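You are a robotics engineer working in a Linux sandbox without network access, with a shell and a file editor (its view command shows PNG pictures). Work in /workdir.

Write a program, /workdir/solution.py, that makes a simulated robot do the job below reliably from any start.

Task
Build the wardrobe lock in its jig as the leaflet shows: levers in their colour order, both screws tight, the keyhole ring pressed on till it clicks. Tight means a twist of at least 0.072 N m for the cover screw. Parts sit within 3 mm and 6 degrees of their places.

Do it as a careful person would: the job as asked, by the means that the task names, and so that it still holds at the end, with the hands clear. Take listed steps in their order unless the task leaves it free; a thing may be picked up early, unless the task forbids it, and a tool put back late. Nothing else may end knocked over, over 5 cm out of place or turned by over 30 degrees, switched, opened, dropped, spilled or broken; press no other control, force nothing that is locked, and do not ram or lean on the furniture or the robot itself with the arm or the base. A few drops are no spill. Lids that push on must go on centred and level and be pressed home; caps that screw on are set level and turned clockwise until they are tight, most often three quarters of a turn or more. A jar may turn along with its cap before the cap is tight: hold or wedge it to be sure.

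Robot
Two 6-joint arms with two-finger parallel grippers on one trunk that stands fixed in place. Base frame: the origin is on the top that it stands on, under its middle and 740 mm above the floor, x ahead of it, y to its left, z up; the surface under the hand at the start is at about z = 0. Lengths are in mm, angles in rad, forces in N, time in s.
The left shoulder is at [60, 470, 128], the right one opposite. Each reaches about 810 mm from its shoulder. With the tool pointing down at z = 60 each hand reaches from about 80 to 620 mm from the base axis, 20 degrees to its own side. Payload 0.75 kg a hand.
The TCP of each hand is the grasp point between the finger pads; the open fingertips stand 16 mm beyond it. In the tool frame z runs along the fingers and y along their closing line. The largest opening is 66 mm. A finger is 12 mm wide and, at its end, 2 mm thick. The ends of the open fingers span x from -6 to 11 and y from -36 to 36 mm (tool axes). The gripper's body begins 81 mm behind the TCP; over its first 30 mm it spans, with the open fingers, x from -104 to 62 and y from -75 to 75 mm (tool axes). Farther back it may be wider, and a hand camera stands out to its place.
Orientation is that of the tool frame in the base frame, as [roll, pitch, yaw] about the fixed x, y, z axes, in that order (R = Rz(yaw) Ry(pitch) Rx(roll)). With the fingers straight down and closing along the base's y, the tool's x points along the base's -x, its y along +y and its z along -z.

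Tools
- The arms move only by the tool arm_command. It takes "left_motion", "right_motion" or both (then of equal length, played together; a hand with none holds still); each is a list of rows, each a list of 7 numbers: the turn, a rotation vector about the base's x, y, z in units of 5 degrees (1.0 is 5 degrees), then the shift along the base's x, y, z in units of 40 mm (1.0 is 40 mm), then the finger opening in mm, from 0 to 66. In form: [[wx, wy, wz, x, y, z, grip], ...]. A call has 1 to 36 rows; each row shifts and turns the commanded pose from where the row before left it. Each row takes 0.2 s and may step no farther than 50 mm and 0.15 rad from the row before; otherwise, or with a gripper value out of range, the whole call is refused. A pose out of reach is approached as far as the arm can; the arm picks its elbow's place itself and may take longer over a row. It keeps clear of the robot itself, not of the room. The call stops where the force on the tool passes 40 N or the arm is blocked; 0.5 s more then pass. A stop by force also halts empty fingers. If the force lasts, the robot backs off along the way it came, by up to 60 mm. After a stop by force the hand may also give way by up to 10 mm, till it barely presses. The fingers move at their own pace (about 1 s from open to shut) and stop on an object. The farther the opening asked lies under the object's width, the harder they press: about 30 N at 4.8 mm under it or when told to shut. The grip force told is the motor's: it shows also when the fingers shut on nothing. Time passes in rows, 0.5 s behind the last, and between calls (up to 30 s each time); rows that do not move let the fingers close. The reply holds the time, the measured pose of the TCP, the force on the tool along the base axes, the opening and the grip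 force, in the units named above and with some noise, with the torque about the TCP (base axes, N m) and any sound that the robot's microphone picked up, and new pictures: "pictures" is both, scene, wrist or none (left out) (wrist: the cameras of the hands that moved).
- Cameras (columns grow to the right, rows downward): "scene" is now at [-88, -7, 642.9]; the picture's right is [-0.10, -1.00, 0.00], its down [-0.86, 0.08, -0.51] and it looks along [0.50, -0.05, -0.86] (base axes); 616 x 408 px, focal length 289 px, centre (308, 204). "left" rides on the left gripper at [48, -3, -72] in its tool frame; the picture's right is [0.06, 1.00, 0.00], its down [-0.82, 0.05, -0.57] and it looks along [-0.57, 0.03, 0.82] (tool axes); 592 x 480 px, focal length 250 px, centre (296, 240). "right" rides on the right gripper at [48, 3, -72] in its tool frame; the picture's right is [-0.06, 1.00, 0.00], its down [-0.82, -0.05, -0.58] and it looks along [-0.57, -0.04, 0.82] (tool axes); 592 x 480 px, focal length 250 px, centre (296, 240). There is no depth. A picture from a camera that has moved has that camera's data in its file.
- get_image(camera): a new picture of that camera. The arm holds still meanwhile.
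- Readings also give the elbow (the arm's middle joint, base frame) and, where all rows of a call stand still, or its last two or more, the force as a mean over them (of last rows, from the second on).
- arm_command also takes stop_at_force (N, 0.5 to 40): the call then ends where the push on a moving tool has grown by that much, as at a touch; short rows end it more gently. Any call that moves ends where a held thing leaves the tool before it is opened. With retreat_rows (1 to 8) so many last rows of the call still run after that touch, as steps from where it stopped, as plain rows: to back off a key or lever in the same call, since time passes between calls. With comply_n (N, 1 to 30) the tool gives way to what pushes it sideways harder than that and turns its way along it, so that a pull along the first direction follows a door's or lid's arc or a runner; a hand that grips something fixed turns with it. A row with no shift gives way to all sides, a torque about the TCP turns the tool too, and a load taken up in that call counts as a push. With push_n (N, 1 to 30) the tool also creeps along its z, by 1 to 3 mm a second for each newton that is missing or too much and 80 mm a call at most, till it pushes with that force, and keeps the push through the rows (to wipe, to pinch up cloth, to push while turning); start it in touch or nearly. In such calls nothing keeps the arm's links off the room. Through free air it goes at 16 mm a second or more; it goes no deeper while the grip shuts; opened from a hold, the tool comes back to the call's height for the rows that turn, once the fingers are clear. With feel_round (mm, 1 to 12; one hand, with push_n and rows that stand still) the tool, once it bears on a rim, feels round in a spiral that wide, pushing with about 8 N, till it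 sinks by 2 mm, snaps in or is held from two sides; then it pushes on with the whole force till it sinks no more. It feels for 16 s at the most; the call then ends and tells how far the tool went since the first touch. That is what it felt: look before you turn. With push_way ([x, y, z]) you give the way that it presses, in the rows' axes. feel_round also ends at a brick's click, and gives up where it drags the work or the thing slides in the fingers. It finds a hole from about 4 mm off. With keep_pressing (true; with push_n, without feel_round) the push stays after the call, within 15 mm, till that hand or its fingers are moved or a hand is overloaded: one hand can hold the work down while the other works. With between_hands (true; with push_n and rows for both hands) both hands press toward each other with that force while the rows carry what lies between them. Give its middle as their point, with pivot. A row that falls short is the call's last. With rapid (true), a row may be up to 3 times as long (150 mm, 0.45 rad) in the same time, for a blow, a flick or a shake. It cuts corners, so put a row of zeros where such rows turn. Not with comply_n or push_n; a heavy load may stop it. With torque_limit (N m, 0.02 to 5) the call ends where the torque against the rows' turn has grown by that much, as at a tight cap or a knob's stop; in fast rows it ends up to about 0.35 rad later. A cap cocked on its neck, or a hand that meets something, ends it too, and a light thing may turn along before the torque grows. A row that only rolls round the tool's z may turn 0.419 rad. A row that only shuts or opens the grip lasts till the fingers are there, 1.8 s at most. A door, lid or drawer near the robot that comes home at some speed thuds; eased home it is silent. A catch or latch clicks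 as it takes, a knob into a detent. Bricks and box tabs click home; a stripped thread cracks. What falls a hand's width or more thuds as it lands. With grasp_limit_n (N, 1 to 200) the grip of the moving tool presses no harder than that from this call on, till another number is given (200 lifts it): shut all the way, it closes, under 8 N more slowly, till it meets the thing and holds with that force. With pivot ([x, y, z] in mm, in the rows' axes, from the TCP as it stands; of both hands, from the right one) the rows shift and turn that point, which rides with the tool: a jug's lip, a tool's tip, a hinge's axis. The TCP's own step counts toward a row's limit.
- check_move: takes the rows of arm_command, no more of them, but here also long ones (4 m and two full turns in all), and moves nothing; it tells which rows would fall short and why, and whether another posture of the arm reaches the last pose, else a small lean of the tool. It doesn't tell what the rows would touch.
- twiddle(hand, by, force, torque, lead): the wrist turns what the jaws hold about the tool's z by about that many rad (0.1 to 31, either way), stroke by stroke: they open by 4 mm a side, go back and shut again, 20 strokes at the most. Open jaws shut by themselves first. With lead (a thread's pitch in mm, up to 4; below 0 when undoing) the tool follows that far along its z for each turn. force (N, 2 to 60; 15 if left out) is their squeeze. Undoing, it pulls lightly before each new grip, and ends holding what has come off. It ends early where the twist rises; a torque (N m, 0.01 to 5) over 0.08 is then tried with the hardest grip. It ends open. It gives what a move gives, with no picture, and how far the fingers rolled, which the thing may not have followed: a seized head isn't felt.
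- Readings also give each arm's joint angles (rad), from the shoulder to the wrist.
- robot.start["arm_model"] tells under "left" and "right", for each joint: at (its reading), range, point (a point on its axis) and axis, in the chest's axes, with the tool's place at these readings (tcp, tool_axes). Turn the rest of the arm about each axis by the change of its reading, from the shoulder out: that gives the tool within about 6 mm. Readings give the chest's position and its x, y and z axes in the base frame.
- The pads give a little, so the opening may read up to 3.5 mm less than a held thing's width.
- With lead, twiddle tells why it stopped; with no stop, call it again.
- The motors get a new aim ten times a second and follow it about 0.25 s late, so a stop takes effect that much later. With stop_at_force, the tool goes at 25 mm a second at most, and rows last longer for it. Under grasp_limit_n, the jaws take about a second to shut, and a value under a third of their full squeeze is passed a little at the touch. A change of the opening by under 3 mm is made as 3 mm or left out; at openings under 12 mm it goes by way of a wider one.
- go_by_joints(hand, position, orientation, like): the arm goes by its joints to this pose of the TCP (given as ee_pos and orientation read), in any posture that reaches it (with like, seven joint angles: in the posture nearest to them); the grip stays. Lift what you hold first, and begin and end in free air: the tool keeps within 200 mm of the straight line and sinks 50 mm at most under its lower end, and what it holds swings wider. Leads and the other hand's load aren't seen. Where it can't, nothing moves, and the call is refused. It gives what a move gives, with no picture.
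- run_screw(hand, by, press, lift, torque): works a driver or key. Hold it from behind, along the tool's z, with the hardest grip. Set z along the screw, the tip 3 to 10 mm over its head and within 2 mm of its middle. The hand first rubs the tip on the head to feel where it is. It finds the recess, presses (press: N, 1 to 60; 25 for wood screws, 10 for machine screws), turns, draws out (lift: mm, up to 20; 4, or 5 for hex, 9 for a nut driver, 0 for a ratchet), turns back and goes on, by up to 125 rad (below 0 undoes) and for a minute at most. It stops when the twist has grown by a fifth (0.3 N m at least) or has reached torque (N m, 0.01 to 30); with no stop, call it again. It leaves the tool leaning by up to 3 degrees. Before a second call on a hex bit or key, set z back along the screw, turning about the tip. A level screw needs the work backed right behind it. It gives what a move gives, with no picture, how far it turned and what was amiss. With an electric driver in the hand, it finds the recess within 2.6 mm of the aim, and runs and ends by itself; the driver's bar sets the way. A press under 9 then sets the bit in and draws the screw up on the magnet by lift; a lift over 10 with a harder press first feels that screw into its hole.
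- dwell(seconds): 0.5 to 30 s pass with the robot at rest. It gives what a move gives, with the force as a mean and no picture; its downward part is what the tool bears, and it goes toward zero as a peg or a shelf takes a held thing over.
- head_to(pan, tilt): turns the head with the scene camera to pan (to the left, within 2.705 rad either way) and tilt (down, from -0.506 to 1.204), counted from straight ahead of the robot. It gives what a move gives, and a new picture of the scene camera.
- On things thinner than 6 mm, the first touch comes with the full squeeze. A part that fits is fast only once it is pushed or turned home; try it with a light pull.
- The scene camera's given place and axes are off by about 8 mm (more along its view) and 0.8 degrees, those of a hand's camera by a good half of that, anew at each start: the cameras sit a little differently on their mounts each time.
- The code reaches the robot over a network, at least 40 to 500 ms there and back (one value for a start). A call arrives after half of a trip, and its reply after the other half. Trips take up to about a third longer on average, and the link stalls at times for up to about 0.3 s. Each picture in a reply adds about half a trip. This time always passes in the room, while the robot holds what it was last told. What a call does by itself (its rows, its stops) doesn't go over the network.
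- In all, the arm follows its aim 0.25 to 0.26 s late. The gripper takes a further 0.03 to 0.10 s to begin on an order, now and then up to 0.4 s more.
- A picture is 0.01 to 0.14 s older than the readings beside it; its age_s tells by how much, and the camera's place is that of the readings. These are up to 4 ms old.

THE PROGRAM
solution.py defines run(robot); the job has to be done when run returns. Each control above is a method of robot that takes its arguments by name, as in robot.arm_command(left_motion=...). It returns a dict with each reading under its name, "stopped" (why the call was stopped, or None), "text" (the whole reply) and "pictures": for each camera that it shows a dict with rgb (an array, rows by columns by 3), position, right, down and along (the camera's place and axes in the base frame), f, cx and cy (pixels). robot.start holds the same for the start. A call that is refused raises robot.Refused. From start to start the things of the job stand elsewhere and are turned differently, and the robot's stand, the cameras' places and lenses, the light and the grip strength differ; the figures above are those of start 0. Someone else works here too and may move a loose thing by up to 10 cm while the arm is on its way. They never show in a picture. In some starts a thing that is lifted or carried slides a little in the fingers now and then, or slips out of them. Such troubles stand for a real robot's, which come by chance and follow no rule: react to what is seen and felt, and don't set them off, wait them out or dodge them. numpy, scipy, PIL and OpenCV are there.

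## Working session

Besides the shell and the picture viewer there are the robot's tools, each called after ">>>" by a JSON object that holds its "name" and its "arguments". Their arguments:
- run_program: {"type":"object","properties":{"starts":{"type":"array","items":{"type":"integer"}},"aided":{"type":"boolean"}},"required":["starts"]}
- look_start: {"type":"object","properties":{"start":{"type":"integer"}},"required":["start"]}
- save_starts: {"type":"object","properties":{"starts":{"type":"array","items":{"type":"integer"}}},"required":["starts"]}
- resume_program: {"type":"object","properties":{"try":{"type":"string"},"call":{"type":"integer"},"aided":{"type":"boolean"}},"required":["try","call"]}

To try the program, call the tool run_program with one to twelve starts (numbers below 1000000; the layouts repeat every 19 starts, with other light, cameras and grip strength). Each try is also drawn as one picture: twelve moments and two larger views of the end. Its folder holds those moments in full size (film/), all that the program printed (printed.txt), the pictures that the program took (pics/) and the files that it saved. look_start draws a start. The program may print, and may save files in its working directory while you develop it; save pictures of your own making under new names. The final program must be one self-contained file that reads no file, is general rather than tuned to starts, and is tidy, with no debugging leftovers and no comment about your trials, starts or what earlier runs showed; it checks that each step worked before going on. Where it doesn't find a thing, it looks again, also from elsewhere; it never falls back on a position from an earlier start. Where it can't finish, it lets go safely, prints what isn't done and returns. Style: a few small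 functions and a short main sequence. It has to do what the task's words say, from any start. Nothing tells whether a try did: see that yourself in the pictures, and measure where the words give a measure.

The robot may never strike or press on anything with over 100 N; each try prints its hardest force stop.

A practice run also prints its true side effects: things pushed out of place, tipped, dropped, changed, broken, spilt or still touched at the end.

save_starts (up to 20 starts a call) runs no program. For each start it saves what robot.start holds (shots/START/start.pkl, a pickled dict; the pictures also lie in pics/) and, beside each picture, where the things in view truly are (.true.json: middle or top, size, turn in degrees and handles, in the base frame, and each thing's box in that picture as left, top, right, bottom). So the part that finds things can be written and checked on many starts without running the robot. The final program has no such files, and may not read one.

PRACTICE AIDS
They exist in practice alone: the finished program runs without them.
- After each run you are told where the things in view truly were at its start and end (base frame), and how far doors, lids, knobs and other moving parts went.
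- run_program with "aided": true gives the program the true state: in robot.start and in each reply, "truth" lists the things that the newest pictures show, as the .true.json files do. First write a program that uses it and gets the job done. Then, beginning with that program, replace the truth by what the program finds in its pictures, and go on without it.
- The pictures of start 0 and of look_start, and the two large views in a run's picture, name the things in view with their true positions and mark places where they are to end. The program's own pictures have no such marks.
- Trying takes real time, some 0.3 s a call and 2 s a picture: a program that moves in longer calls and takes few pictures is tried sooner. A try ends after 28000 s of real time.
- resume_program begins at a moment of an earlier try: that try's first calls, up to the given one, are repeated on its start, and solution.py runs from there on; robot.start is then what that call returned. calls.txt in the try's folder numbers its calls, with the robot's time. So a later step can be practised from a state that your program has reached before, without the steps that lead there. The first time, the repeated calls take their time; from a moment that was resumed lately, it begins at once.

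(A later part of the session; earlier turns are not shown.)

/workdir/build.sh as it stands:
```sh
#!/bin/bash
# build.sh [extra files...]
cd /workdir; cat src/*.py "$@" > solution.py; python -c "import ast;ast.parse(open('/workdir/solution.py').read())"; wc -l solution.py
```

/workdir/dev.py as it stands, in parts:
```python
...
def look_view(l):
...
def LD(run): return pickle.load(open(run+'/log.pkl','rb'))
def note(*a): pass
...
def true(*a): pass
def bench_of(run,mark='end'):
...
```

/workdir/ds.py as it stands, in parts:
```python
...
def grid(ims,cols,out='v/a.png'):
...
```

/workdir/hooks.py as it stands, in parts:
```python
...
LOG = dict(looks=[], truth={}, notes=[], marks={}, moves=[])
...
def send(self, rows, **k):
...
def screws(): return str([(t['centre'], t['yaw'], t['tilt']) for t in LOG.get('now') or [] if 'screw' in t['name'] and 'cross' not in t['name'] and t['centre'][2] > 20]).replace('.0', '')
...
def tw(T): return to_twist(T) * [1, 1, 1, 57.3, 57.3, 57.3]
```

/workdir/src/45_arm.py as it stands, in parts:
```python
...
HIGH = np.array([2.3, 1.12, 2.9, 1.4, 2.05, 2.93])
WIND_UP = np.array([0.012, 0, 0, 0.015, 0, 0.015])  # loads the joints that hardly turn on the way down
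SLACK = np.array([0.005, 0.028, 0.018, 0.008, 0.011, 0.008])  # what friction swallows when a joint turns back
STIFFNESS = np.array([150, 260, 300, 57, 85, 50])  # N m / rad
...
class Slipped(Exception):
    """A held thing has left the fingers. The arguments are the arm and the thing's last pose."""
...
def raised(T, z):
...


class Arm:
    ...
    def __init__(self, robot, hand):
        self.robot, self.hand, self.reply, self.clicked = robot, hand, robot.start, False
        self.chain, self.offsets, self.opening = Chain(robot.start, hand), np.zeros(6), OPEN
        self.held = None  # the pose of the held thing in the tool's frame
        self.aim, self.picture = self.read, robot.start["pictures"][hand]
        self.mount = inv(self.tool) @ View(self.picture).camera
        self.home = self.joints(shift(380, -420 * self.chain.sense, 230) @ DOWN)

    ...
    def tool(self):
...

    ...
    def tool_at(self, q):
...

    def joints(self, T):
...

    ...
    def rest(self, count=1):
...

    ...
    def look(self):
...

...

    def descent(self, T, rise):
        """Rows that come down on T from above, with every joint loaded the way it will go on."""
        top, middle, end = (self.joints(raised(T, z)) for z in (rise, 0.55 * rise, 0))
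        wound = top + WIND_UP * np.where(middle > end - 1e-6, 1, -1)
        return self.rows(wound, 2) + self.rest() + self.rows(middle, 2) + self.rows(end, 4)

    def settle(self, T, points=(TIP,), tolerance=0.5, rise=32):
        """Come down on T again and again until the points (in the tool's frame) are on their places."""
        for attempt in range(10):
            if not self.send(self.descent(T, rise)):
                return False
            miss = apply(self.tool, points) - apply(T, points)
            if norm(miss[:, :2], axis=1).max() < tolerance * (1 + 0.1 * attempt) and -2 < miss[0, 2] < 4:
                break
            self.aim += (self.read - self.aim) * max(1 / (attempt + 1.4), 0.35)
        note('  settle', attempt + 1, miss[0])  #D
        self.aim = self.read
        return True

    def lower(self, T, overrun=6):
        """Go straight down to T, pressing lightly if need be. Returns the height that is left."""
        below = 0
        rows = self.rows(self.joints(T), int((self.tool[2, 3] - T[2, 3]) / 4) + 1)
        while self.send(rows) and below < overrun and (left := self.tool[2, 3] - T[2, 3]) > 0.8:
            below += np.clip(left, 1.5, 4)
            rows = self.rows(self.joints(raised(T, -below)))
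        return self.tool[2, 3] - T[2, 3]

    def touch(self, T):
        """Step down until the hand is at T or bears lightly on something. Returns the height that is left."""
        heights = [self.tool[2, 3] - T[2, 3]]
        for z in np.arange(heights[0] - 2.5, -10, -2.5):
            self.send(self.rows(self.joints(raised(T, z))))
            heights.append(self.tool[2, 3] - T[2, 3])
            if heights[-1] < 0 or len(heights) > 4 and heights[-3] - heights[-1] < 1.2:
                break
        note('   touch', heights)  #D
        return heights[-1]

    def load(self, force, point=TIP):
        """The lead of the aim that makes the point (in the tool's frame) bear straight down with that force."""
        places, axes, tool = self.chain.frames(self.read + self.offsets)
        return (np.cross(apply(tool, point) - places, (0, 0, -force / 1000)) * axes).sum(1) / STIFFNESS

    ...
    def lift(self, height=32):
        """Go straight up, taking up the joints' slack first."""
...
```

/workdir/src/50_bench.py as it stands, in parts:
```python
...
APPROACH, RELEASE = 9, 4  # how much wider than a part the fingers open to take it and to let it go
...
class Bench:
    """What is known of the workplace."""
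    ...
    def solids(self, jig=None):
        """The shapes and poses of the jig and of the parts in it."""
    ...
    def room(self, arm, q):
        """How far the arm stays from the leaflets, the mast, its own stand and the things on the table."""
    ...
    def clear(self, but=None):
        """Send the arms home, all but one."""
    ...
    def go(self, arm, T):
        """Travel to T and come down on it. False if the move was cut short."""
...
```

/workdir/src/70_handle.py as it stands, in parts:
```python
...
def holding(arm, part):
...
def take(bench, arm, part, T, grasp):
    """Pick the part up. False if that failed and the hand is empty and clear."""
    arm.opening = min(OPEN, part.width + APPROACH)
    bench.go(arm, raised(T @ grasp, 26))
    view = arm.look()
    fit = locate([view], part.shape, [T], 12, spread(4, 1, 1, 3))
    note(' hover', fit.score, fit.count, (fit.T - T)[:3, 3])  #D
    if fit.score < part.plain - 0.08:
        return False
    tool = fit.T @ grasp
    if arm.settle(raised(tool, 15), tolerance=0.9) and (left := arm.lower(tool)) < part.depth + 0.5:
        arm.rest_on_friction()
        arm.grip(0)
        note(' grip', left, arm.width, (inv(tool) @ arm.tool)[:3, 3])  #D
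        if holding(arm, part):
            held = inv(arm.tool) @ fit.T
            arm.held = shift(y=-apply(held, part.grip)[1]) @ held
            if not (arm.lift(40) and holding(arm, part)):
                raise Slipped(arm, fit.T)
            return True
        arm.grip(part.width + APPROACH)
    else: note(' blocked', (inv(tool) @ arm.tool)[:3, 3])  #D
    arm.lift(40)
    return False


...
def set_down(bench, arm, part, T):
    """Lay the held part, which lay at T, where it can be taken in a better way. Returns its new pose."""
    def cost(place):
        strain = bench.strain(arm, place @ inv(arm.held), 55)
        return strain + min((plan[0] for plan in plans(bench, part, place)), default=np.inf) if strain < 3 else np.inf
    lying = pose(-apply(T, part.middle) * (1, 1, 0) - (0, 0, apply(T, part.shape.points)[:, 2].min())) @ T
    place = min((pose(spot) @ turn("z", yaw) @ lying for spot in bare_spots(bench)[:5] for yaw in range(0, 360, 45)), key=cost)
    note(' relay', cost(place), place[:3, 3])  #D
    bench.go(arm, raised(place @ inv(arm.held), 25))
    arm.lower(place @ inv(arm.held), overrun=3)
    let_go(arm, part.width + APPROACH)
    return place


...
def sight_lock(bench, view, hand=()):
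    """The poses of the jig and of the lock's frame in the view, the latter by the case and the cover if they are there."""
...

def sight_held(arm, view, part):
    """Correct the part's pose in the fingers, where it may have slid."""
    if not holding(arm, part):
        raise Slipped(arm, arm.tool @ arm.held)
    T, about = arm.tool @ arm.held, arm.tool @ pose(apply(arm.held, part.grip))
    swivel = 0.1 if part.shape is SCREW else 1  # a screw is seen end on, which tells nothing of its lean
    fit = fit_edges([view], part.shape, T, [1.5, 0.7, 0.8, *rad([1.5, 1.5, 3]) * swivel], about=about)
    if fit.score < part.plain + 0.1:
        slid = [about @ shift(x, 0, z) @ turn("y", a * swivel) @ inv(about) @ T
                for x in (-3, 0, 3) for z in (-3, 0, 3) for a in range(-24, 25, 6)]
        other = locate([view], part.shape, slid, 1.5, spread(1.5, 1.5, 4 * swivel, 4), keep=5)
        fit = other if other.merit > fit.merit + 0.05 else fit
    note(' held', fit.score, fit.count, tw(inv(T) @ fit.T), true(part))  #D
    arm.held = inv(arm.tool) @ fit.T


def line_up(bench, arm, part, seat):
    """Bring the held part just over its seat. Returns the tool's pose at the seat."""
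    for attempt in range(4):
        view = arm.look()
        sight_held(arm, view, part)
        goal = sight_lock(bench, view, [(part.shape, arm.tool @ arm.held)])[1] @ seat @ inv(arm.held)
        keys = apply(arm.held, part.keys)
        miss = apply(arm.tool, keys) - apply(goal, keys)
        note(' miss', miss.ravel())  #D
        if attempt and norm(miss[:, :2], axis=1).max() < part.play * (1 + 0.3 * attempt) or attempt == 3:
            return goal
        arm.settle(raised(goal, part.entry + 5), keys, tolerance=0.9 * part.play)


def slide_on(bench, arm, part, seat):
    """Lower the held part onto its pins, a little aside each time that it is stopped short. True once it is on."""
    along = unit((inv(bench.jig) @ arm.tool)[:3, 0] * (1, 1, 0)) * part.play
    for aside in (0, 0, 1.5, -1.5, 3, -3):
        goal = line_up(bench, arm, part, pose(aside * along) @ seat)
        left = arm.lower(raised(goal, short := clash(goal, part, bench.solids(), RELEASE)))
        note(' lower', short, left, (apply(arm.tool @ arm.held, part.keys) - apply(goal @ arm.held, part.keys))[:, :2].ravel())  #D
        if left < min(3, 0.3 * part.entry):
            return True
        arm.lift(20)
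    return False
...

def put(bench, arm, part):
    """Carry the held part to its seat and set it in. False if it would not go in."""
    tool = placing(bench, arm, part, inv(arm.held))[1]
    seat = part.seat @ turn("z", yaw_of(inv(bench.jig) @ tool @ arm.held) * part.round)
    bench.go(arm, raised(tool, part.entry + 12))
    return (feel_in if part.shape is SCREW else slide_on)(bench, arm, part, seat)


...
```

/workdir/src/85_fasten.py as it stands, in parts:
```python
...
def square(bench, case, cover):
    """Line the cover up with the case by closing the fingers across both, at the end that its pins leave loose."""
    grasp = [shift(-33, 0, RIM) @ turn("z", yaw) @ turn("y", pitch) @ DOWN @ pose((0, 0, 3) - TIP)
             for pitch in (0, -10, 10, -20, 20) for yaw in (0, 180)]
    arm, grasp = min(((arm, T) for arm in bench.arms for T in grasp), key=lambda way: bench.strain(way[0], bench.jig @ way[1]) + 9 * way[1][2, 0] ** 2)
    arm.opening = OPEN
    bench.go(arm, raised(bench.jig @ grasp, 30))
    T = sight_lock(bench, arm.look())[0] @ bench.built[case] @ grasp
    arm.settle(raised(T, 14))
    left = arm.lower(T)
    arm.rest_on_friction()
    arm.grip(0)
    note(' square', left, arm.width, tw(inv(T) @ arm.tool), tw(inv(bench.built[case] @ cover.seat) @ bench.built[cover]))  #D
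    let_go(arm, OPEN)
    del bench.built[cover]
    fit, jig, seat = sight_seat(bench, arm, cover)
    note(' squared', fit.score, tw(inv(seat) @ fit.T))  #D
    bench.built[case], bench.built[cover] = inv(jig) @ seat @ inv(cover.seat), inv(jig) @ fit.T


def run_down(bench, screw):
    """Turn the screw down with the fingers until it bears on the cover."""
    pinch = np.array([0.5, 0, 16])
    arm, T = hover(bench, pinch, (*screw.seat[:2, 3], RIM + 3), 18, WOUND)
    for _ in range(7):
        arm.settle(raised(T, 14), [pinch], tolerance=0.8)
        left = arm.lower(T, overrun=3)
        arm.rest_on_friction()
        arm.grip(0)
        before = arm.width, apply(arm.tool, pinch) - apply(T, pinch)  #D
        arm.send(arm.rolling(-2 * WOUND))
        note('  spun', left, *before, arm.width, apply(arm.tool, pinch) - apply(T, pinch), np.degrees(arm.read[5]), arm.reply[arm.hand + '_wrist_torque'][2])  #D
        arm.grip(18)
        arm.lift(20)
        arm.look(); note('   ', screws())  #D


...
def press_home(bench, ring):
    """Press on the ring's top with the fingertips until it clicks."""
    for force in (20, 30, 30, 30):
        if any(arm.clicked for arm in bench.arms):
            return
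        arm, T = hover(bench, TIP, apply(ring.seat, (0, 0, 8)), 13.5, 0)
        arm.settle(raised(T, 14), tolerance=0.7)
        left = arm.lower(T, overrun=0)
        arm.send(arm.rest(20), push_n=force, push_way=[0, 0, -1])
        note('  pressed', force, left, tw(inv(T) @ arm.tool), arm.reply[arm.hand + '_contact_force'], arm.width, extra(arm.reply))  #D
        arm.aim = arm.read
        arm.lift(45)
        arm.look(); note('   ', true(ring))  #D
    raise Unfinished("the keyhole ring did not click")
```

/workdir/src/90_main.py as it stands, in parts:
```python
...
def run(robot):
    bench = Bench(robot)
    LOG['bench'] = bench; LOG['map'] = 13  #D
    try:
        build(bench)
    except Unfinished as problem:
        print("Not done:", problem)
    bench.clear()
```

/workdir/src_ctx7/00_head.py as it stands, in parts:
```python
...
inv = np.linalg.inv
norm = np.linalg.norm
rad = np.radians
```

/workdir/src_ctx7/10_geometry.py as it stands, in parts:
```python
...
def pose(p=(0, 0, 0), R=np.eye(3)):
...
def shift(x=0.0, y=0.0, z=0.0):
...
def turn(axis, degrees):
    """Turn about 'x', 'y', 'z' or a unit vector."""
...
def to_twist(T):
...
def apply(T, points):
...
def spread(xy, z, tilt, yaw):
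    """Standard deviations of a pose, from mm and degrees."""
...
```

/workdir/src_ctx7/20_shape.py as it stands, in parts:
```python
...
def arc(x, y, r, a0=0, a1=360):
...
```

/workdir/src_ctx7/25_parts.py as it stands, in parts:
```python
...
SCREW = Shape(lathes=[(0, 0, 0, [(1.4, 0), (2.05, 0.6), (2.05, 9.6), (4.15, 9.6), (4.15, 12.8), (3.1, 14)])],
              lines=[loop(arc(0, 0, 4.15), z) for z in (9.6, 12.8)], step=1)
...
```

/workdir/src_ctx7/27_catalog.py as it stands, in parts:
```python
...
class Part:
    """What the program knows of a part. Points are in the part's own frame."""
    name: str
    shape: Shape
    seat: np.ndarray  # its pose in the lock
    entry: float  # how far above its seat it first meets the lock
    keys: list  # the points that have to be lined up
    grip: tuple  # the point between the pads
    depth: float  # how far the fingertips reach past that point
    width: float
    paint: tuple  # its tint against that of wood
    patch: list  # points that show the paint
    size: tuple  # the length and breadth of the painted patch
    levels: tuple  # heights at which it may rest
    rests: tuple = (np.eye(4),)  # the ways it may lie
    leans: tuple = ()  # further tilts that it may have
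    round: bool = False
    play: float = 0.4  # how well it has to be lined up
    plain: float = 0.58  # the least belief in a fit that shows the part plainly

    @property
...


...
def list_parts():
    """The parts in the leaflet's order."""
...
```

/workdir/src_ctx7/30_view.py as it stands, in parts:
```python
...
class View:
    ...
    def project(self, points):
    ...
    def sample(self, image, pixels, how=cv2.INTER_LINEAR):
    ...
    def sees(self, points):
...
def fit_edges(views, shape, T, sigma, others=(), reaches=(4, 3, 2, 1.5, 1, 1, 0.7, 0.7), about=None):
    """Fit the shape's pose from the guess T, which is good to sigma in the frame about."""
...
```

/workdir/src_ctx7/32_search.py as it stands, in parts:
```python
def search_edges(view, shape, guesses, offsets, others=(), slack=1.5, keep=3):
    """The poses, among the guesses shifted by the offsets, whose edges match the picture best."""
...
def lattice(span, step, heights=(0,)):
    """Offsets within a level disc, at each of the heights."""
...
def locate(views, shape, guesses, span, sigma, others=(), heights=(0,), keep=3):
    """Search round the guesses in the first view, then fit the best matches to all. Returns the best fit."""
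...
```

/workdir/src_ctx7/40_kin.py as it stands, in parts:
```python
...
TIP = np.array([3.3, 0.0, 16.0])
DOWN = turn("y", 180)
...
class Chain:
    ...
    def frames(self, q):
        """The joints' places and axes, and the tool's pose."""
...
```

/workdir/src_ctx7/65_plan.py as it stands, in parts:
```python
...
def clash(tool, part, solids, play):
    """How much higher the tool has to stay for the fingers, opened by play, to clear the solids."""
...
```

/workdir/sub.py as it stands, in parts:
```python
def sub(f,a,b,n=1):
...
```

```bash
cd /workdir && cat > t.py <<'EOF'
from dev import *
import collections
D=collections.defaultdict(list); seqs=[]
for run in sorted(glob.glob('runs/04[2-4]*')):
    try: b,L,P=bench_of(run[5:])
    except Exception as e: print(run,e); continue
    A={a.hand:a for a in b.arms}; M={m[0]:m for m in L['moves']}
    for n in L['notes']:
        w=n.split()
        if w[1]=='settle' and int(w[2])>1:
            c=int(w[0].split('/')[0]); k=int(w[2]); ms=[M[i] for i in range(c-k+1,c+1)]
            e=np.array([apply(A[m[1]].tool_at(m[4]),TIP)-apply(A[m[1]].tool_at(m[3]),TIP) for m in ms])
            kind='empty' if ms[0][8]<5 else 'w%d'%(round(ms[0][7]/4)*4)
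            seqs.append((kind,run[5:],e,ms))
            for i in range(k-1):
                g=max(1/(i+1.4),.35); D[kind].append((i,e[i,2],e[i+1,2],e[i+1,2]-e[i,2]*(1-g),norm(e[i+1,:2])))
for k,v in D.items():
    v=np.array(v); print(k,len(v),'drift mean %.1f sd %.1f'%(v[:,3].mean(),v[:,3].std()),'z err mean %.1f sd %.1f min %.1f'%(v[:,2].mean(),v[:,2].std(),v[:,2].min()),'lat %.2f'%np.median(v[:,4]))
for kind,run,e,ms in seqs:
    if len(e)>7: print(kind,run,ms[0][1][0],' '.join('%.0f'%z for z in e[:,2]),'| Fz',' '.join('%.0f'%m[5][2] for m in ms))
EOF
python t.py
```

```text
w56 158 drift mean -0.2 sd 2.0 z err mean -0.8 sd 2.6 min -6.6 lat 0.81
w12 81 drift mean -0.2 sd 1.9 z err mean -0.7 sd 2.3 min -4.8 lat 0.76
empty 227 drift mean -0.2 sd 1.9 z err mean -0.4 sd 1.8 min -6.5 lat 0.90
w8 776 drift mean -0.1 sd 1.7 z err mean -0.3 sd 1.8 min -7.4 lat 0.81
w20 241 drift mean -0.3 sd 2.6 z err mean -0.7 sd 3.4 min -11.8 lat 0.78
w32 44 drift mean -0.7 sd 5.6 z err mean -1.8 sd 5.0 min -8.8 lat 0.90
w56 042_start15 r -1 1 -2 -5 -2 -4 -4 -4 -5 -3 | Fz 4 4 3 3 3 2 2 1 4 2
w56 042_start15 r 5 -0 3 2 1 -2 1 3 -2 3 | Fz 3 2 4 3 4 3 3 3 4 3
w56 042_start15 r -3 -5 -2 -3 -3 -0 1 -3 -1 | Fz 3 2 1 1 1 1 2 1 2
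w8 042_start15 l 0 -0 1 -3 -2 -2 -4 -4 0 -3 | Fz 5 4 5 4 5 4 2 3 3 2
w8 042_start15 l -2 5 3 4 -1 -1 -1 1 2 | Fz 2 4 5 4 3 4 3 4 4
w8 042_start15 r 0 0 2 -0 -1 1 1 1 -1 | Fz 5 5 6 6 6 6 4 6 5
w56 042_start18 r -2 -6 -2 -2 -6 -3 -4 -4 -2 -2 | Fz 2 2 1 1 0 1 -0 1 -1 0
w56 042_start18 r 0 -2 -2 -2 -1 -1 -5 -5 -2 -3 | Fz 5 4 5 4 4 3 3 2 2 1
w56 042_start18 r -5 -4 -3 -2 1 2 3 -0 | Fz 2 0 0 2 2 2 3 1
w8 042_start18 l 3 2 -3 -3 -2 -0 -1 1 -1 | Fz 8 10 4 5 6 5 3 4 4
w8 042_start18 l -2 1 -1 -1 -0 -0 1 -1 | Fz 5 6 6 5 5 5 5 4
w8 042_start18 l -0 -1 -1 -1 -1 1 -2 -0 -2 -1 | Fz 5 5 5 5 4 5 4 4 4 5
w8 042_start18 l -3 -0 -1 2 2 -1 -2 -0 -1 0 | Fz 4 4 5 4 4 4 4 4 5 4
w8 042_start18 l -2 -0 0 1 0 1 1 -2 -1 | Fz 5 5 5 5 5 6 5 5 5
w8 042_start18 l -2 -0 1 3 2 -1 -1 -1 | Fz 4 5 4 4 5 4 5 5
w8 042_start18 r -1 -4 -1 -4 -1 -2 -1 -2 | Fz 4 3 4 4 3 2 2 4
w8 042_start18 r 2 4 1 0 2 -0 -3 -4 -1 -1 | Fz 3 6 4 4 5 6 4 5 3 3
w8 042_start18 r -2 4 -0 -1 0 2 -1 1 0 -3 | Fz 3 4 4 4 3 4 4 4 3 2
w8 042_start18 r 1 -2 1 -0 -3 1 -2 3 1 -3 | Fz 4 4 4 3 3 4 2 4 4 3
w8 042_start18 r -1 -3 -3 -3 -1 -1 1 2 -1 -1 | Fz 4 5 4 3 2 3 3 4 2 2
w8 042_start18 r 3 2 1 2 1 -2 -1 -3 -1 -1 | Fz 4 5 4 6 4 4 4 4 3 4
w8 042_start18 r -1 0 2 3 1 -3 1 -2 -3 -1 | Fz 3 3 4 5 4 3 3 3 3 3
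w8 042_start18 r 1 1 3 3 2 -0 2 -1 | Fz 3 4 5 5 4 4 5 5
w8 042_start18 r -7 -7 -1 1 3 0 -2 1 1 | Fz 6 2 1 4 4 4 3 3 4
w8 042_start18 r -2 -4 0 2 2 -3 0 -2 2 -0 | Fz 2 2 2 2 3 2 2 3 2 3
w8 042_start3 l -0 -1 -3 -1 -1 -3 -2 -2 | Fz 5 6 4 4 4 3 3 4
w8 042_start3 l 1 -3 -2 -3 0 -2 -2 -1 | Fz 4 4 4 2 4 2 3 3
w56 042_start3 r -3 2 0 1 2 1 2 -1 -0 2 | Fz 4 4 3 3 4 4 4 4 3 4
w8 042_start3 r -5 -1 -1 3 2 3 1 2 -1 | Fz 5 3 3 3 3 5 4 4 4
w32 042_start3 r -14 -6 -6 -6 -2 -4 -3 -1 | Fz 13 10 11 10 8 9 10 8
w32 042_start3 r 3 -6 17 -6 -6 12 -3 -7 -7 -2 | Fz -4 5 2 7 8 2 -5 -3 6 4
w20 042_start3 r -0 1 0 0 1 -1 -1 1 0 | Fz 4 5 6 5 5 5 5 6 4
w56 042_start4 r -3 -3 -7 -2 -6 -5 -2 -1 | Fz 3 2 4 1 0 -1 -1 -1
w56 042_start4 r -2 7 6 7 5 4 2 1 | Fz -1 1 1 2 3 3 3 3
w12 042_start4 r 1 1 -1 -1 -3 -4 -4 -2 -1 -3 | Fz 5 5 5 5 3 3 3 4 4 3
w8 042_start4 l 1 -0 -3 -4 -3 -2 -0 -1 -0 4 | Fz 5 5 5 3 3 2 3 3 3 5
w32 042_start4 r -6 -7 -6 -6 -4 -3 -6 -2 -3 -4 | Fz 6 6 11 10 5 6 5 5 6 6
w12 042_start7 l -5 -5 -3 -3 -3 -3 -4 -4 -4 1 | Fz 12 10 4 3 2 2 3 7 5 3
w8 042_start7 r -1 -1 -4 -0 -0 -0 -0 1 -2 1 | Fz 4 5 2 4 3 3 3 4 3 3
w8 042_start7 r -4 -4 -2 -4 3 -1 1 1 | Fz 4 3 2 2 4 3 3 4
w8 042_start8 l -6 -0 1 -1 -0 0 -0 -0 | Fz 3 3 4 3 4 4 4 3
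w12 043_start3 l 1 -0 -2 -1 -3 1 -0 0 | Fz 5 5 4 5 4 4 6 5
w56 043_start4 r -3 -1 -3 -5 3 3 5 4 | Fz 2 2 1 3 2 4 3 3
w8 043_start4 l 0 -1 -2 -2 1 1 1 -2 1 | Fz 5 6 6 5 5 6 6 4 5
w8 043_start4 l -1 -2 -1 1 -2 1 1 0 | Fz 5 3 4 5 4 5 5 5
w8 043_start4 l 0 1 1 0 0 -1 1 -0 | Fz 6 6 6 4 6 6 7 6
w8 043_start4 l -1 -1 -1 -2 1 -1 -2 -2 3 1 | Fz 5 4 4 3 3 4 3 4 5 4
w8 043_start4 l 1 -0 -3 2 -1 -1 -1 -2 | Fz 5 5 3 5 4 4 4 3
w8 043_start4 l 2 -4 -2 -3 -0 -1 -3 -1 0 | Fz 5 3 5 3 3 3 3 3 4
w8 043_start4 l -1 -1 -1 -2 0 -2 -3 -2 3 -1 | Fz 4 3 4 4 4 3 2 1 4 3
w8 043_start4 l 1 -2 -0 -1 -1 0 -2 -2 -2 | Fz 5 4 4 4 5 5 4 3 4
w8 043_start4 l -3 3 4 4 3 1 -3 -1 1 -1 | Fz 3 4 5 5 5 5 4 4 4 4
w8 043_start4 l 2 1 -1 -2 0 2 1 -2 -1 -2 | Fz 5 5 6 4 5 5 6 3 4 4
w8 043_start7 r 5 3 1 -2 1 -2 -2 0 0 | Fz 5 4 4 4 4 2 4 4 4
w20 044_start18 r -7 -7 -7 -8 -4 -8 -6 -8 -2 -4 | Fz 2 2 3 1 1 -4 1 0 0 0
w20 044_start18 r 11 9 4 -3 -4 -2 3 -1 2 -1 | Fz 3 4 4 3 4 2 4 4 3 4
w20 044_start18 r -7 -3 -4 -1 1 -6 -2 -2 | Fz 2 2 1 1 2 0 1 2
w20 044_start18 r -1 -9 -7 -7 -8 -9 -9 -8 -2 -7 | Fz 5 3 3 2 -0 1 1 -1 0 -2
w20 044_start18 r 10 5 2 3 1 -4 -0 1 -1 -0 | Fz 4 4 4 4 5 4 3 4 3 4
w20 044_start18 l 0 0 0 -0 1 0 -0 0 1 | Fz 5 4 4 4 4 5 4 4 5
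w20 044_start3 r -6 -9 -6 -6 -3 -3 1 -2 -1 | Fz 3 3 1 1 1 2 1 1 2
w20 044_start3 r 4 0 0 -1 1 2 2 3 1 | Fz 3 3 3 3 3 3 4 5 5
w20 044_start3 r 0 -3 -1 -2 -0 0 -2 0 | Fz 4 4 3 3 4 3 3 3
w20 044_start3 r -2 -4 -2 -1 -2 0 -5 -3 -2 -2 | Fz 3 4 3 3 2 3 2 2 1 3
w8 044_start3 l -4 -4 -2 -3 -2 -2 3 3 -1 | Fz 10 10 4 3 3 2 4 3 3
w20 044_start7 r 0 -2 -6 -2 -4 -3 -5 -9 -4 -3 | Fz 4 4 3 4 3 3 2 2 0 1
w20 044_start7 l 11 1 0 -9 -2 -6 7 2 -4 -6 | Fz 4 -0 1 0 2 -2 3 -1 2 0
w20 044_start7 l 9 5 -0 -1 -0 1 -11 -12 7 5 | Fz 2 4 4 2 1 3 2 0 1 3
```

```bash
cd /workdir && cat > t.py <<'EOF'
from dev import *
L=LD('runs/045_start3'); b=Bench(SimpleNamespace(start=L['start'])); A={a.hand:a for a in b.arms}
M={tuple(np.round(m[4],6)):m for m in L['moves']}
for i in (6,24):
    h,n,v,rep,log=L['sinks'][i]
    read=np.array([l[1] for l in log]); step=np.array([l[2] for l in log[:-1]])
    lag=np.vstack([np.zeros(6),np.cumsum(step-np.diff(read,axis=0),0)])
    tau=[]
    for q in read:
        m=M[tuple(np.round(q,6))]; pl,ax,T=A[h].chain.frames(q)
        tau.append(-((np.cross(T[:3,3]-pl,np.array(m[5])/1000)+m[6])*ax).sum(1))
    tau=np.array(tau)
    for j in (0,1,2,4):
        print(' j',j,'lag',' '.join('%5.1f'%(a*1000) for a in lag[:,j]))
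        print('   tau/K',' '.join('%5.1f'%(a*1000) for a in tau[:,j]/STIFFNESS[j]))
EOF
python t.py
```

```text
 j 0 lag   0.0  -1.0  -0.5   0.1   0.8   1.2   1.6   1.8   2.4   3.0   3.1   3.2   3.8   4.7   4.8   5.2
   tau/K   1.0  -1.2  -1.4  -3.6  -2.1  -0.6   2.4   2.2   0.6   1.9   1.9  -0.8   3.5  -2.1   3.0  -0.4
 j 1 lag   0.0   2.2   2.3   1.2   0.1   0.3  -0.1  -0.2  -3.5  -6.5  -9.4 -10.0  -9.2  -5.9  -3.7  -1.8
   tau/K   9.5   9.5   9.6   7.4   9.1   8.7  10.4   8.9   0.4   6.2   8.0  11.2   9.1   7.0  10.4   7.1
 j 2 lag   0.0  -6.1  -5.0  -4.1  -3.3  -5.2  -2.1  -5.1  -3.8   5.1   8.7   8.0   9.2   7.0   5.3   0.3
   tau/K   7.9   7.6   7.1   6.9   7.4   7.3   8.6   7.4  -5.7   4.4   8.3  10.0   8.5   6.4   8.1   4.3
 j 4 lag   0.0   5.7   4.5   4.9   7.2   9.1   6.5   9.7   4.6  -2.4  -6.5  -5.0  -5.1  -4.4  -1.8   1.2
   tau/K   7.2   6.0   4.6   6.9   6.1   6.4   7.8   6.6 -15.7   1.4  10.5  11.0   9.4   6.4   6.0  -0.4
 j 0 lag   0.0   1.2   2.2   3.2   4.9   4.4   4.5   3.7   3.3   2.8   2.0   1.9   1.9   1.9   2.3   1.8
   tau/K   0.6  -1.7  -2.5   0.5   0.7   2.5  -0.8  -1.7  -0.8  -0.4  -3.9  -4.2  -0.7  -1.8   3.2   0.5
 j 1 lag   0.0  -4.8  -5.7  -5.1  -4.6  -3.8  -1.7   3.0   5.0   0.8  -0.7  -2.8  -0.2   3.4   3.2   1.6
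   tau/K   7.9   6.8   8.9   6.5   9.1   9.3   7.7   9.1   7.2   0.5  10.3   7.6   7.1   7.4   5.5   8.4
 j 2 lag   0.0  -1.2  -5.1   2.0   5.9   1.6  -3.9  -6.8  -9.7  -7.9   1.8  -4.6 -11.2 -10.5  -9.5  -9.2
   tau/K   5.7   8.3   9.5   2.4   7.0   8.0   7.0   7.3   3.7  -7.1   6.3   8.4   6.6   1.2   1.6   6.9
 j 4 lag   0.0   2.3   3.3  -6.2  -9.1  -1.5   3.4   5.5   5.0  -1.5  -3.7   3.3   3.9  -0.1   0.6   6.0
   tau/K   2.2  11.3  11.8  -5.4   4.4   6.9   6.1   4.6   0.8 -22.0   0.2  10.4   5.8  -9.6  -5.8   5.3
```

```bash
cd /workdir && cat > exp.py <<'EOF'


def run(robot):
    bench = Bench(robot); LOG['seq'] = {}
    bench.clear()
    arm = bench.arms[0]
    def z(d): return [[0, 0, 0, 0, 0, d / 40, 66]]
    T = shift(260, -30, 140) @ turn('z', 90) @ DOWN
    tail = z(16) * 2 + z(0) + z(-8) * 2 + z(-4) * 4
    for name, n, rows, opt in (('A', 40, z(-1), {}), ('B', 15, z(0), {}), ('C', 18, z(-1) * 3 + z(0) * 3, {}), ('D', 14, tail + z(0) * 4, {}), ('E', 14, tail, {}),
                          ('F', 20, z(-2), dict(stop_at_force=30)), ('G', 14, tail, dict(stop_at_force=30))):
        bench.go(arm, T); log = LOG['seq'][name] = []
        for _ in range(n):
            arm.send(rows, **opt); r = arm.reply
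            log.append((r['time_s'], r['right_ee_pos'], r['right_contact_force'], arm.read, r['text']))
        arm.aim = arm.read
EOF
./build.sh exp.py hooks.py
```

```text
1748 solution.py
```

>>> {"name": "run_program", "arguments": {"starts": [3], "aided": true}}

```text
start 3: the program ran to its end; ended at 279 s after 144 calls; force stops 0; side effects: none; picture: runs/046_start3/film.png
truly, at the start (base frame, mm): lock case middle [214.0, -266.0, 27.0], turned 90.0 degrees; lock bolt middle [313.0, -239.0, 31.0], turned -90.0 degrees; guide sleeve middle [155.0, 87.0, 9.0], turned 66.0 degrees; key barrel middle [328.0, 73.0, 14.0], turned 80.0 degrees; red lock lever middle [352.0, 250.0, 23.0], turned -90.0 degrees; white lock lever middle [233.0, 178.0, 23.0], turned -93.0 degrees; blue lock lever middle [293.0, 250.0, 23.0], turned -89.0 degrees; purple lock lever middle [352.0, 158.0, 23.0], turned -90.0 degrees; green lock lever middle [230.0, 258.0, 23.0], turned -90.0 degrees; black lock lever middle [295.0, 169.0, 23.0], turned -89.0 degrees; lock cover middle [388.0, -247.0, 23.0], turned -90.0 degrees; cover screw middle [462.0, -295.0, 4.0], turned -47.0 degrees; keyhole ring middle [442.0, -14.0, 4.0], turned 49.0 degrees; lock leaflet middle [582.0, -30.0, 133.0], turned -90.0 degrees; cross screwdriver middle [378.0, -397.0, 15.0], turned 26.0 degrees; new spring middle [243.0, 510.0, 20.0], turned -90.0 degrees
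truly, at the end (base frame, mm): lock case middle [214.0, -266.0, 27.0], turned 90.0 degrees; lock bolt middle [313.0, -239.0, 31.0], turned -90.0 degrees; guide sleeve middle [155.0, 87.0, 9.0], turned 66.0 degrees; key barrel middle [328.0, 73.0, 14.0], turned 80.0 degrees; red lock lever middle [352.0, 250.0, 23.0], turned -90.0 degrees; white lock lever middle [233.0, 178.0, 23.0], turned -93.0 degrees; blue lock lever middle [293.0, 250.0, 23.0], turned -89.0 degrees; purple lock lever middle [352.0, 158.0, 23.0], turned -90.0 degrees; green lock lever middle [230.0, 258.0, 23.0], turned -90.0 degrees; black lock lever middle [295.0, 169.0, 23.0], turned -89.0 degrees; lock cover middle [388.0, -247.0, 23.0], turned -90.0 degrees; keyhole ring middle [442.0, -14.0, 4.0], turned 49.0 degrees; new spring middle [243.0, 510.0, 20.0], turned -90.0 degrees; lock leaflet middle [582.0, -30.0, 133.0], turned -90.0 degrees; handle leaflet middle [582.0, 690.0, 133.0], turned -90.0 degrees; cross screwdriver middle [378.0, -397.0, 15.0], turned 26.0 degrees
cpu 0 looks 0 calls 144
```

```bash
cd /workdir; cat > plot.py <<'EOF'
import numpy as np,cv2
from ds import grid
def panel(series,label,lim,W=420,H=170):
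    im=np.full((H,W,3),255,np.uint8)
    for v in range(-int(lim),int(lim)+1):
        y=int(H/2-v*H/2/lim); cv2.line(im,(0,y),(W,y),(225,225,225) if v else (150,150,150),1)
    for s,c in zip(series,[(255,0,0),(0,160,0),(0,0,255),(0,0,0),(200,0,200)]):
        p=np.c_[np.linspace(8,W-8,len(s)),H/2-np.array(s)*H/2/lim].astype(np.int32); cv2.polylines(im,[p],False,c,1,cv2.LINE_AA)
        for q in p: cv2.circle(im,tuple(map(int,q)),2,c,-1)
    cv2.putText(im,label,(5,14),0,.45,(0,0,0),1); cv2.rectangle(im,(0,0),(W-1,H-1),(0,0,0)); return im
EOF
cat > t.py <<'EOF'
from dev import *
from plot import panel
L=LD('runs/046_start3'); ims=[]
for name,log in L['seq'].items():
    p=np.array([l[1] for l in log]); F=np.array([l[2] for l in log])
    p[:,2]+=np.arange(len(p))*dict(A=1,C=3,F=2).get(name,0); p-=np.median(p,0)
    ims.append(panel(list(p.T)+[F[:,2]/2],name+' x r,y g,z b,Fz/2 k',5))
grid(ims,3); print(L['seq']['A'][5][4])
EOF
python t.py
```

```text
time_s: 17.6
left_ee_pos: [382.2, 420.7, 231.5]
left_orientation: [-3.134, -0.021, -3.14]
left_contact_force: [14.4, -2.8, 5.4]
left_wrist_torque: [0.16, 0.29, 0.05]
left_width: 66.0
left_grasp_force: 0.0
left_joint angles: [0.145, -0.098, 0.0, 1.672, 0.01, 1.588, 0.147]
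left_elbow: [90.0, 466.0, 432.0]
right_ee_pos: [258.3, -30.0, 139.3]
right_orientation: [3.126, 0.007, -1.575]
right_contact_force: [1.1, 3.1, 6.2]
right_wrist_torque: [-0.27, 0.2, -0.04]
right_width: 66.0
right_grasp_force: 0.0
right_joint angles: [1.14, 0.452, 0.0, 1.229, 0.017, 1.463, -0.431]
right_elbow: [137.0, -302.0, 372.1]
right joints allow a turn about the tool's z of: [3.491, -2.618]
chest position: [0.0, -0.0, 128.1]
chest axes: [[1.0, 0.0, 0.0], [0.0, 1.0, 0.0], [0.0, 0.0, 1.0]]
head pan, tilt: [-0.222, 1.012]
```

View /workdir/v/a.png

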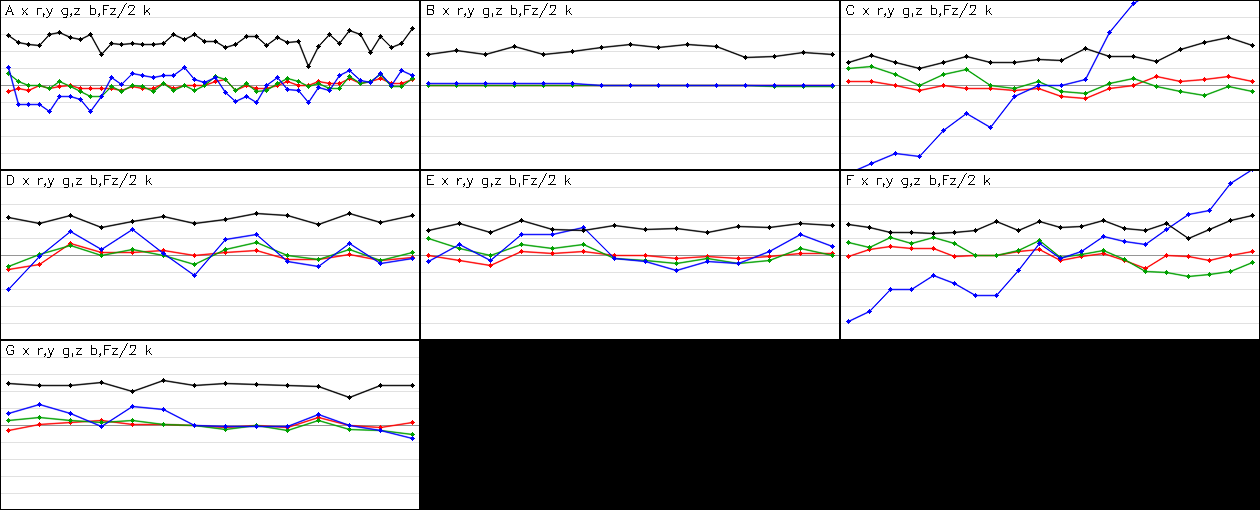

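```bash
cd /workdir && python - <<'EOF'
import re
from sub import sub
s=open('src/45_arm.py').read()
a=s.index('    def descent(self'); b=s.index('    def load(self')
s=s[:a]+'''    def descent(self, T, rise):
        """Rows that come down on T from above, with every joint loaded the way it will go on."""
        top, middle, end = (self.joints(raised(T, z)) for z in (rise, 0.55 * rise, 0))
        self.back = np.where(middle > end - 1e-6, 1, -1)
        return self.rows(top + WIND_UP * self.back, 2) + self.rest() + self.rows(middle, 2) + self.rows(end, 4)

    def settle(self, T, points=(TIP,), tolerance=0.6, rise=32):
        """Come down on T again and again until the points (in the tool's frame) are on their places."""
        for attempt in range(6):
            if not self.send(self.descent(T, rise)):
                return False
            miss = apply(self.tool, points) - apply(T, points)
            aside = norm(miss[:, :2], axis=1).max()
            if aside < tolerance * (1 + 0.15 * attempt) and -4 < miss[0, 2] < 6 or attempt and aside > 6:
                break
            self.aim += (self.read - self.aim) * max(1 / (attempt + 1.3), 0.4)
        note('  settle', attempt + 1, miss[0])  #D
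        self.aim = self.read
        return aside < 6

    def circle(self, radius):
        """Rows that swing the fingertips once round a circle by the wrist alone."""
        start, middle = self.aim, self.aim + SLACK * self.back * (0, 0, 0, 0.5, 0.5, 0)
        turns = [np.array([0, 0, 0, a, b, 0]) / self.chain.hand for a, b in arc(0, 0, radius)[::2]]
        return sum((self.rows(middle + turned) for turned in turns), []) + self.rows(start)

    def lower(self, T, free=0, search=False):
        """Go straight down to T's height, stepwise from free mm above it, or until the hand is held up.

        With search, a hand that is held up circles ever wider for a way in. Returns the height that is left.
        """
        left, stalls = self.tool[2, 3] - T[2, 3], 0
        trace = [left]  #D
        while left > 0.8 and stalls < (7 if search else 3):
            step = max(left - free, np.clip(left, 1.6, 2.5)) if not stalls else 2 if stalls < 3 else 0.8
            rows = self.rows(self.joints(raised(self.tool_at(self.aim), -step)), int(step / 4) + 1)
            if not self.send(rows + (self.circle(0.7 * stalls) if search and stalls > 1 else [])):
                return self.tool[2, 3] - T[2, 3]
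            before, left = left, self.tool[2, 3] - T[2, 3]
            stalls, free = 0 if before - left > 1 else stalls + 1, np.inf
            trace.append(left)  #D
        note('   down', trace)  #D
        return left

'''+s[b:]
s=s.replace('np.array([0.012, 0, 0, 0.015, 0, 0.015])','np.array([0.012, 0.02, 0, 0.015, 0, 0.015])')
s=s.replace('''        self.held = None  # the pose''','''        self.back = np.ones(6)  # the way that each joint would turn to undo the last descent
        self.held = None  # the pose''')
open('src/45_arm.py','w').write(s)

s=open('src/70_handle.py').read()
a=s.index('def sight_held'); b=s.index('def put(')
s=s[:a]+'''def sight_held(arm, view, part):
    """Correct the part's pose in the fingers, where it may have slid or swivelled."""
    if not holding(arm, part):
        raise Slipped(arm, arm.tool @ arm.held)
    T, about = arm.tool @ arm.held, arm.tool @ pose(apply(arm.held, part.grip))
    swivel = 0.1 if part.shape is SCREW else 1  # a screw is seen end on, which tells nothing of its lean
    sigma = [1.5, 0.7, 0.8, *rad([1.5, 1.5, 3]) * swivel]

    def merit(fit):
        slide = to_twist(inv(about) @ fit.T @ inv(T) @ about) / [3, 0.7, 3, *rad([2, 15 * swivel, 4])]
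        return fit.merit - 0.04 * norm(slide)
    fits = [fit_edges([view], part.shape, T, sigma, reaches=(reach, 2, 1.5, 1, 1, 0.7, 0.7), about=about) for reach in (2, 4)]
    if max(fits, key=merit).score < part.plain + 0.12:
        slid = [about @ shift(x, 0, z) @ turn("y", a * swivel) @ inv(about) @ T
                for x in (-3, 0, 3) for z in (-3, 0, 3) for a in range(-24, 25, 6)]
        fits += [fit_edges([view], part.shape, guess, sigma, reaches=(2, 1.5, 1, 1, 0.7, 0.7), about=about)
                 for guess in search_edges(view, part.shape, slid, lattice(1.2, 0.6), keep=5)]
    fit = max(fits, key=merit)
    note(' held', fit.score, fit.count, tw(inv(about) @ fit.T @ inv(T) @ about), true(part))  #D
    arm.held = inv(arm.tool) @ fit.T


def line_up(bench, arm, part, seat):
    """Bring the held part just over its seat. Returns the tool's pose at the seat."""
    for attempt in range(3):
        view = arm.look()
        sight_held(arm, view, part)
        goal = sight_lock(bench, view, [(part.shape, arm.tool @ arm.held)])[1] @ seat @ inv(arm.held)
        keys = apply(arm.held, part.keys)
        miss = apply(arm.tool, keys) - apply(goal, keys)
        note(' miss', miss.ravel())  #D
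        if attempt and norm(miss[:, :2], axis=1).max() < 1.6 * part.play:
            break
        arm.settle(raised(goal, part.entry + 9), keys, tolerance=part.play)
    return goal


def slide_on(bench, arm, part, seat):
    """Lower the held part onto its pins, as far as the fingers have room. True once it is on."""
    for _ in range(4):
        goal = line_up(bench, arm, part, seat)
        short = clash(goal, part, bench.solids(), RELEASE)
        left = arm.lower(raised(goal, short), part.entry - short, search=True)
        note(' lower', short, left, (apply(arm.tool @ arm.held, part.keys) - apply(goal @ arm.held, part.keys))[:, :2].ravel())  #D
        if left < min(3, 0.3 * part.entry):
            return True
        arm.lift(20)
    return False


def feel_in(bench, arm, screw, seat):
    """Touch the cover with the held screw, then seek its hole until it sinks well below that. True once it is in."""
    goal = line_up(bench, arm, screw, shift(y=7) @ seat)
    sunk = raised(goal, arm.lower(goal, screw.entry + 2) - 4.4)
    for _ in range(5):
        arm.lift(15)
        goal = line_up(bench, arm, screw, seat)
        left = arm.lower(sunk, 6, search=True)
        arm.look(); note(' lower', left, (sunk - goal)[2, 3], (arm.tool @ arm.held - goal @ arm.held)[:2, 3], screws())  #D
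        if left < 1:
            return True
    arm.lift(15)
    return False


'''+s[b:]
s=s.replace('arm.lower(place @ inv(arm.held), overrun=3)','arm.lower(place @ inv(arm.held), 4)').replace('part.entry + 12','part.entry + 14')
s=s.replace('(left := arm.lower(tool))','(left := arm.lower(tool, 2))').replace('raised(tool, 15), tolerance=0.9','raised(tool, 18), tolerance=0.9')
open('src/70_handle.py','w').write(s)
sub('src/27_catalog.py','play: float = 0.4','play: float = 0.5')
sub('src/85_fasten.py','left = arm.lower(T)','left = arm.lower(T, 3)')
sub('src/85_fasten.py','left = arm.lower(T, overrun=3)','left = arm.lower(T, 2)')
sub('src/85_fasten.py','arm.lower(T, overrun=3)','arm.lower(T)')
sub('src/85_fasten.py','arm.lower(T, overrun=0)','arm.lower(raised(T, 1))')
sub('src/90_main.py',"; LOG['map'] = 13","")
EOF
cat > t.py <<'EOF'
from dev import *
import collections
P={p.name:p for p in list_parts()}; D=collections.defaultdict(list)
for run in sorted(glob.glob('runs/04[2-4]*'))+sorted(glob.glob('runs/03*')):
    try: L=LD(run); ls=L['looks']
    except Exception: continue
    for l in ls[12:24]:
        if not l.get('truth'): continue
        v=None
        for t in l['truth']:
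            if 'lock lever' in t['name'] and t['tilt']<5:
                v=v or look_view(l); p=P[t['name'].replace(' lock','')]
                c=(p.shape.points.min(0)+p.shape.points.max(0))/2
                T=pose(t['centre'])@turn('z',t['yaw'])@pose(-c)
                if v.sees(apply(T,p.patch)).all() and norm(T[:3,3]-v.eye)<330:
                    f=locate([v],p.shape,[T],8,spread(3,3,2,2))
                    if f.score>.7: D[p.name].append(np.median(v.sample(v.contrast,v.project(apply(f.T,p.patch))[None])[0],0))
pickle.dump(D,open('v/lev.pkl','wb'))
for k,v in D.items():
    v=np.array(v); print(k,len(v),P[k].paint,v.mean(0),v.min(0),v.max(0))
EOF
python t.py
```

```text
red lever 34 (0.35, -0.75, -0.17) [ 0.36 -0.74 -0.13] [ 0.09 -0.93 -0.32] [ 0.65 -0.5   0.05]
white lever 34 (-0.34, -0.08, 0.55) [-0.33 -0.08  0.56] [-0.38 -0.1   0.46] [-0.28 -0.06  0.67]
purple lever 35 (-0.54, -0.76, -0.05) [-0.54 -0.74  0.01] [-0.63 -0.96 -0.09] [-0.45 -0.52  0.12]
black lever 29 (-0.34, -0.13, -0.4) [-0.34 -0.12 -0.27] [-0.38 -0.14 -0.49] [-0.3  -0.09 -0.06]
blue lever 29 (-0.91, -0.19, -0.1) [-0.9  -0.18 -0.03] [-1.12 -0.22 -0.13] [-0.67 -0.07  0.08]
green lever 27 (-0.39, 0.58, -0.15) [-0.37  0.51 -0.06] [-0.43  0.33 -0.19] [-0.34  0.7   0.04]
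```

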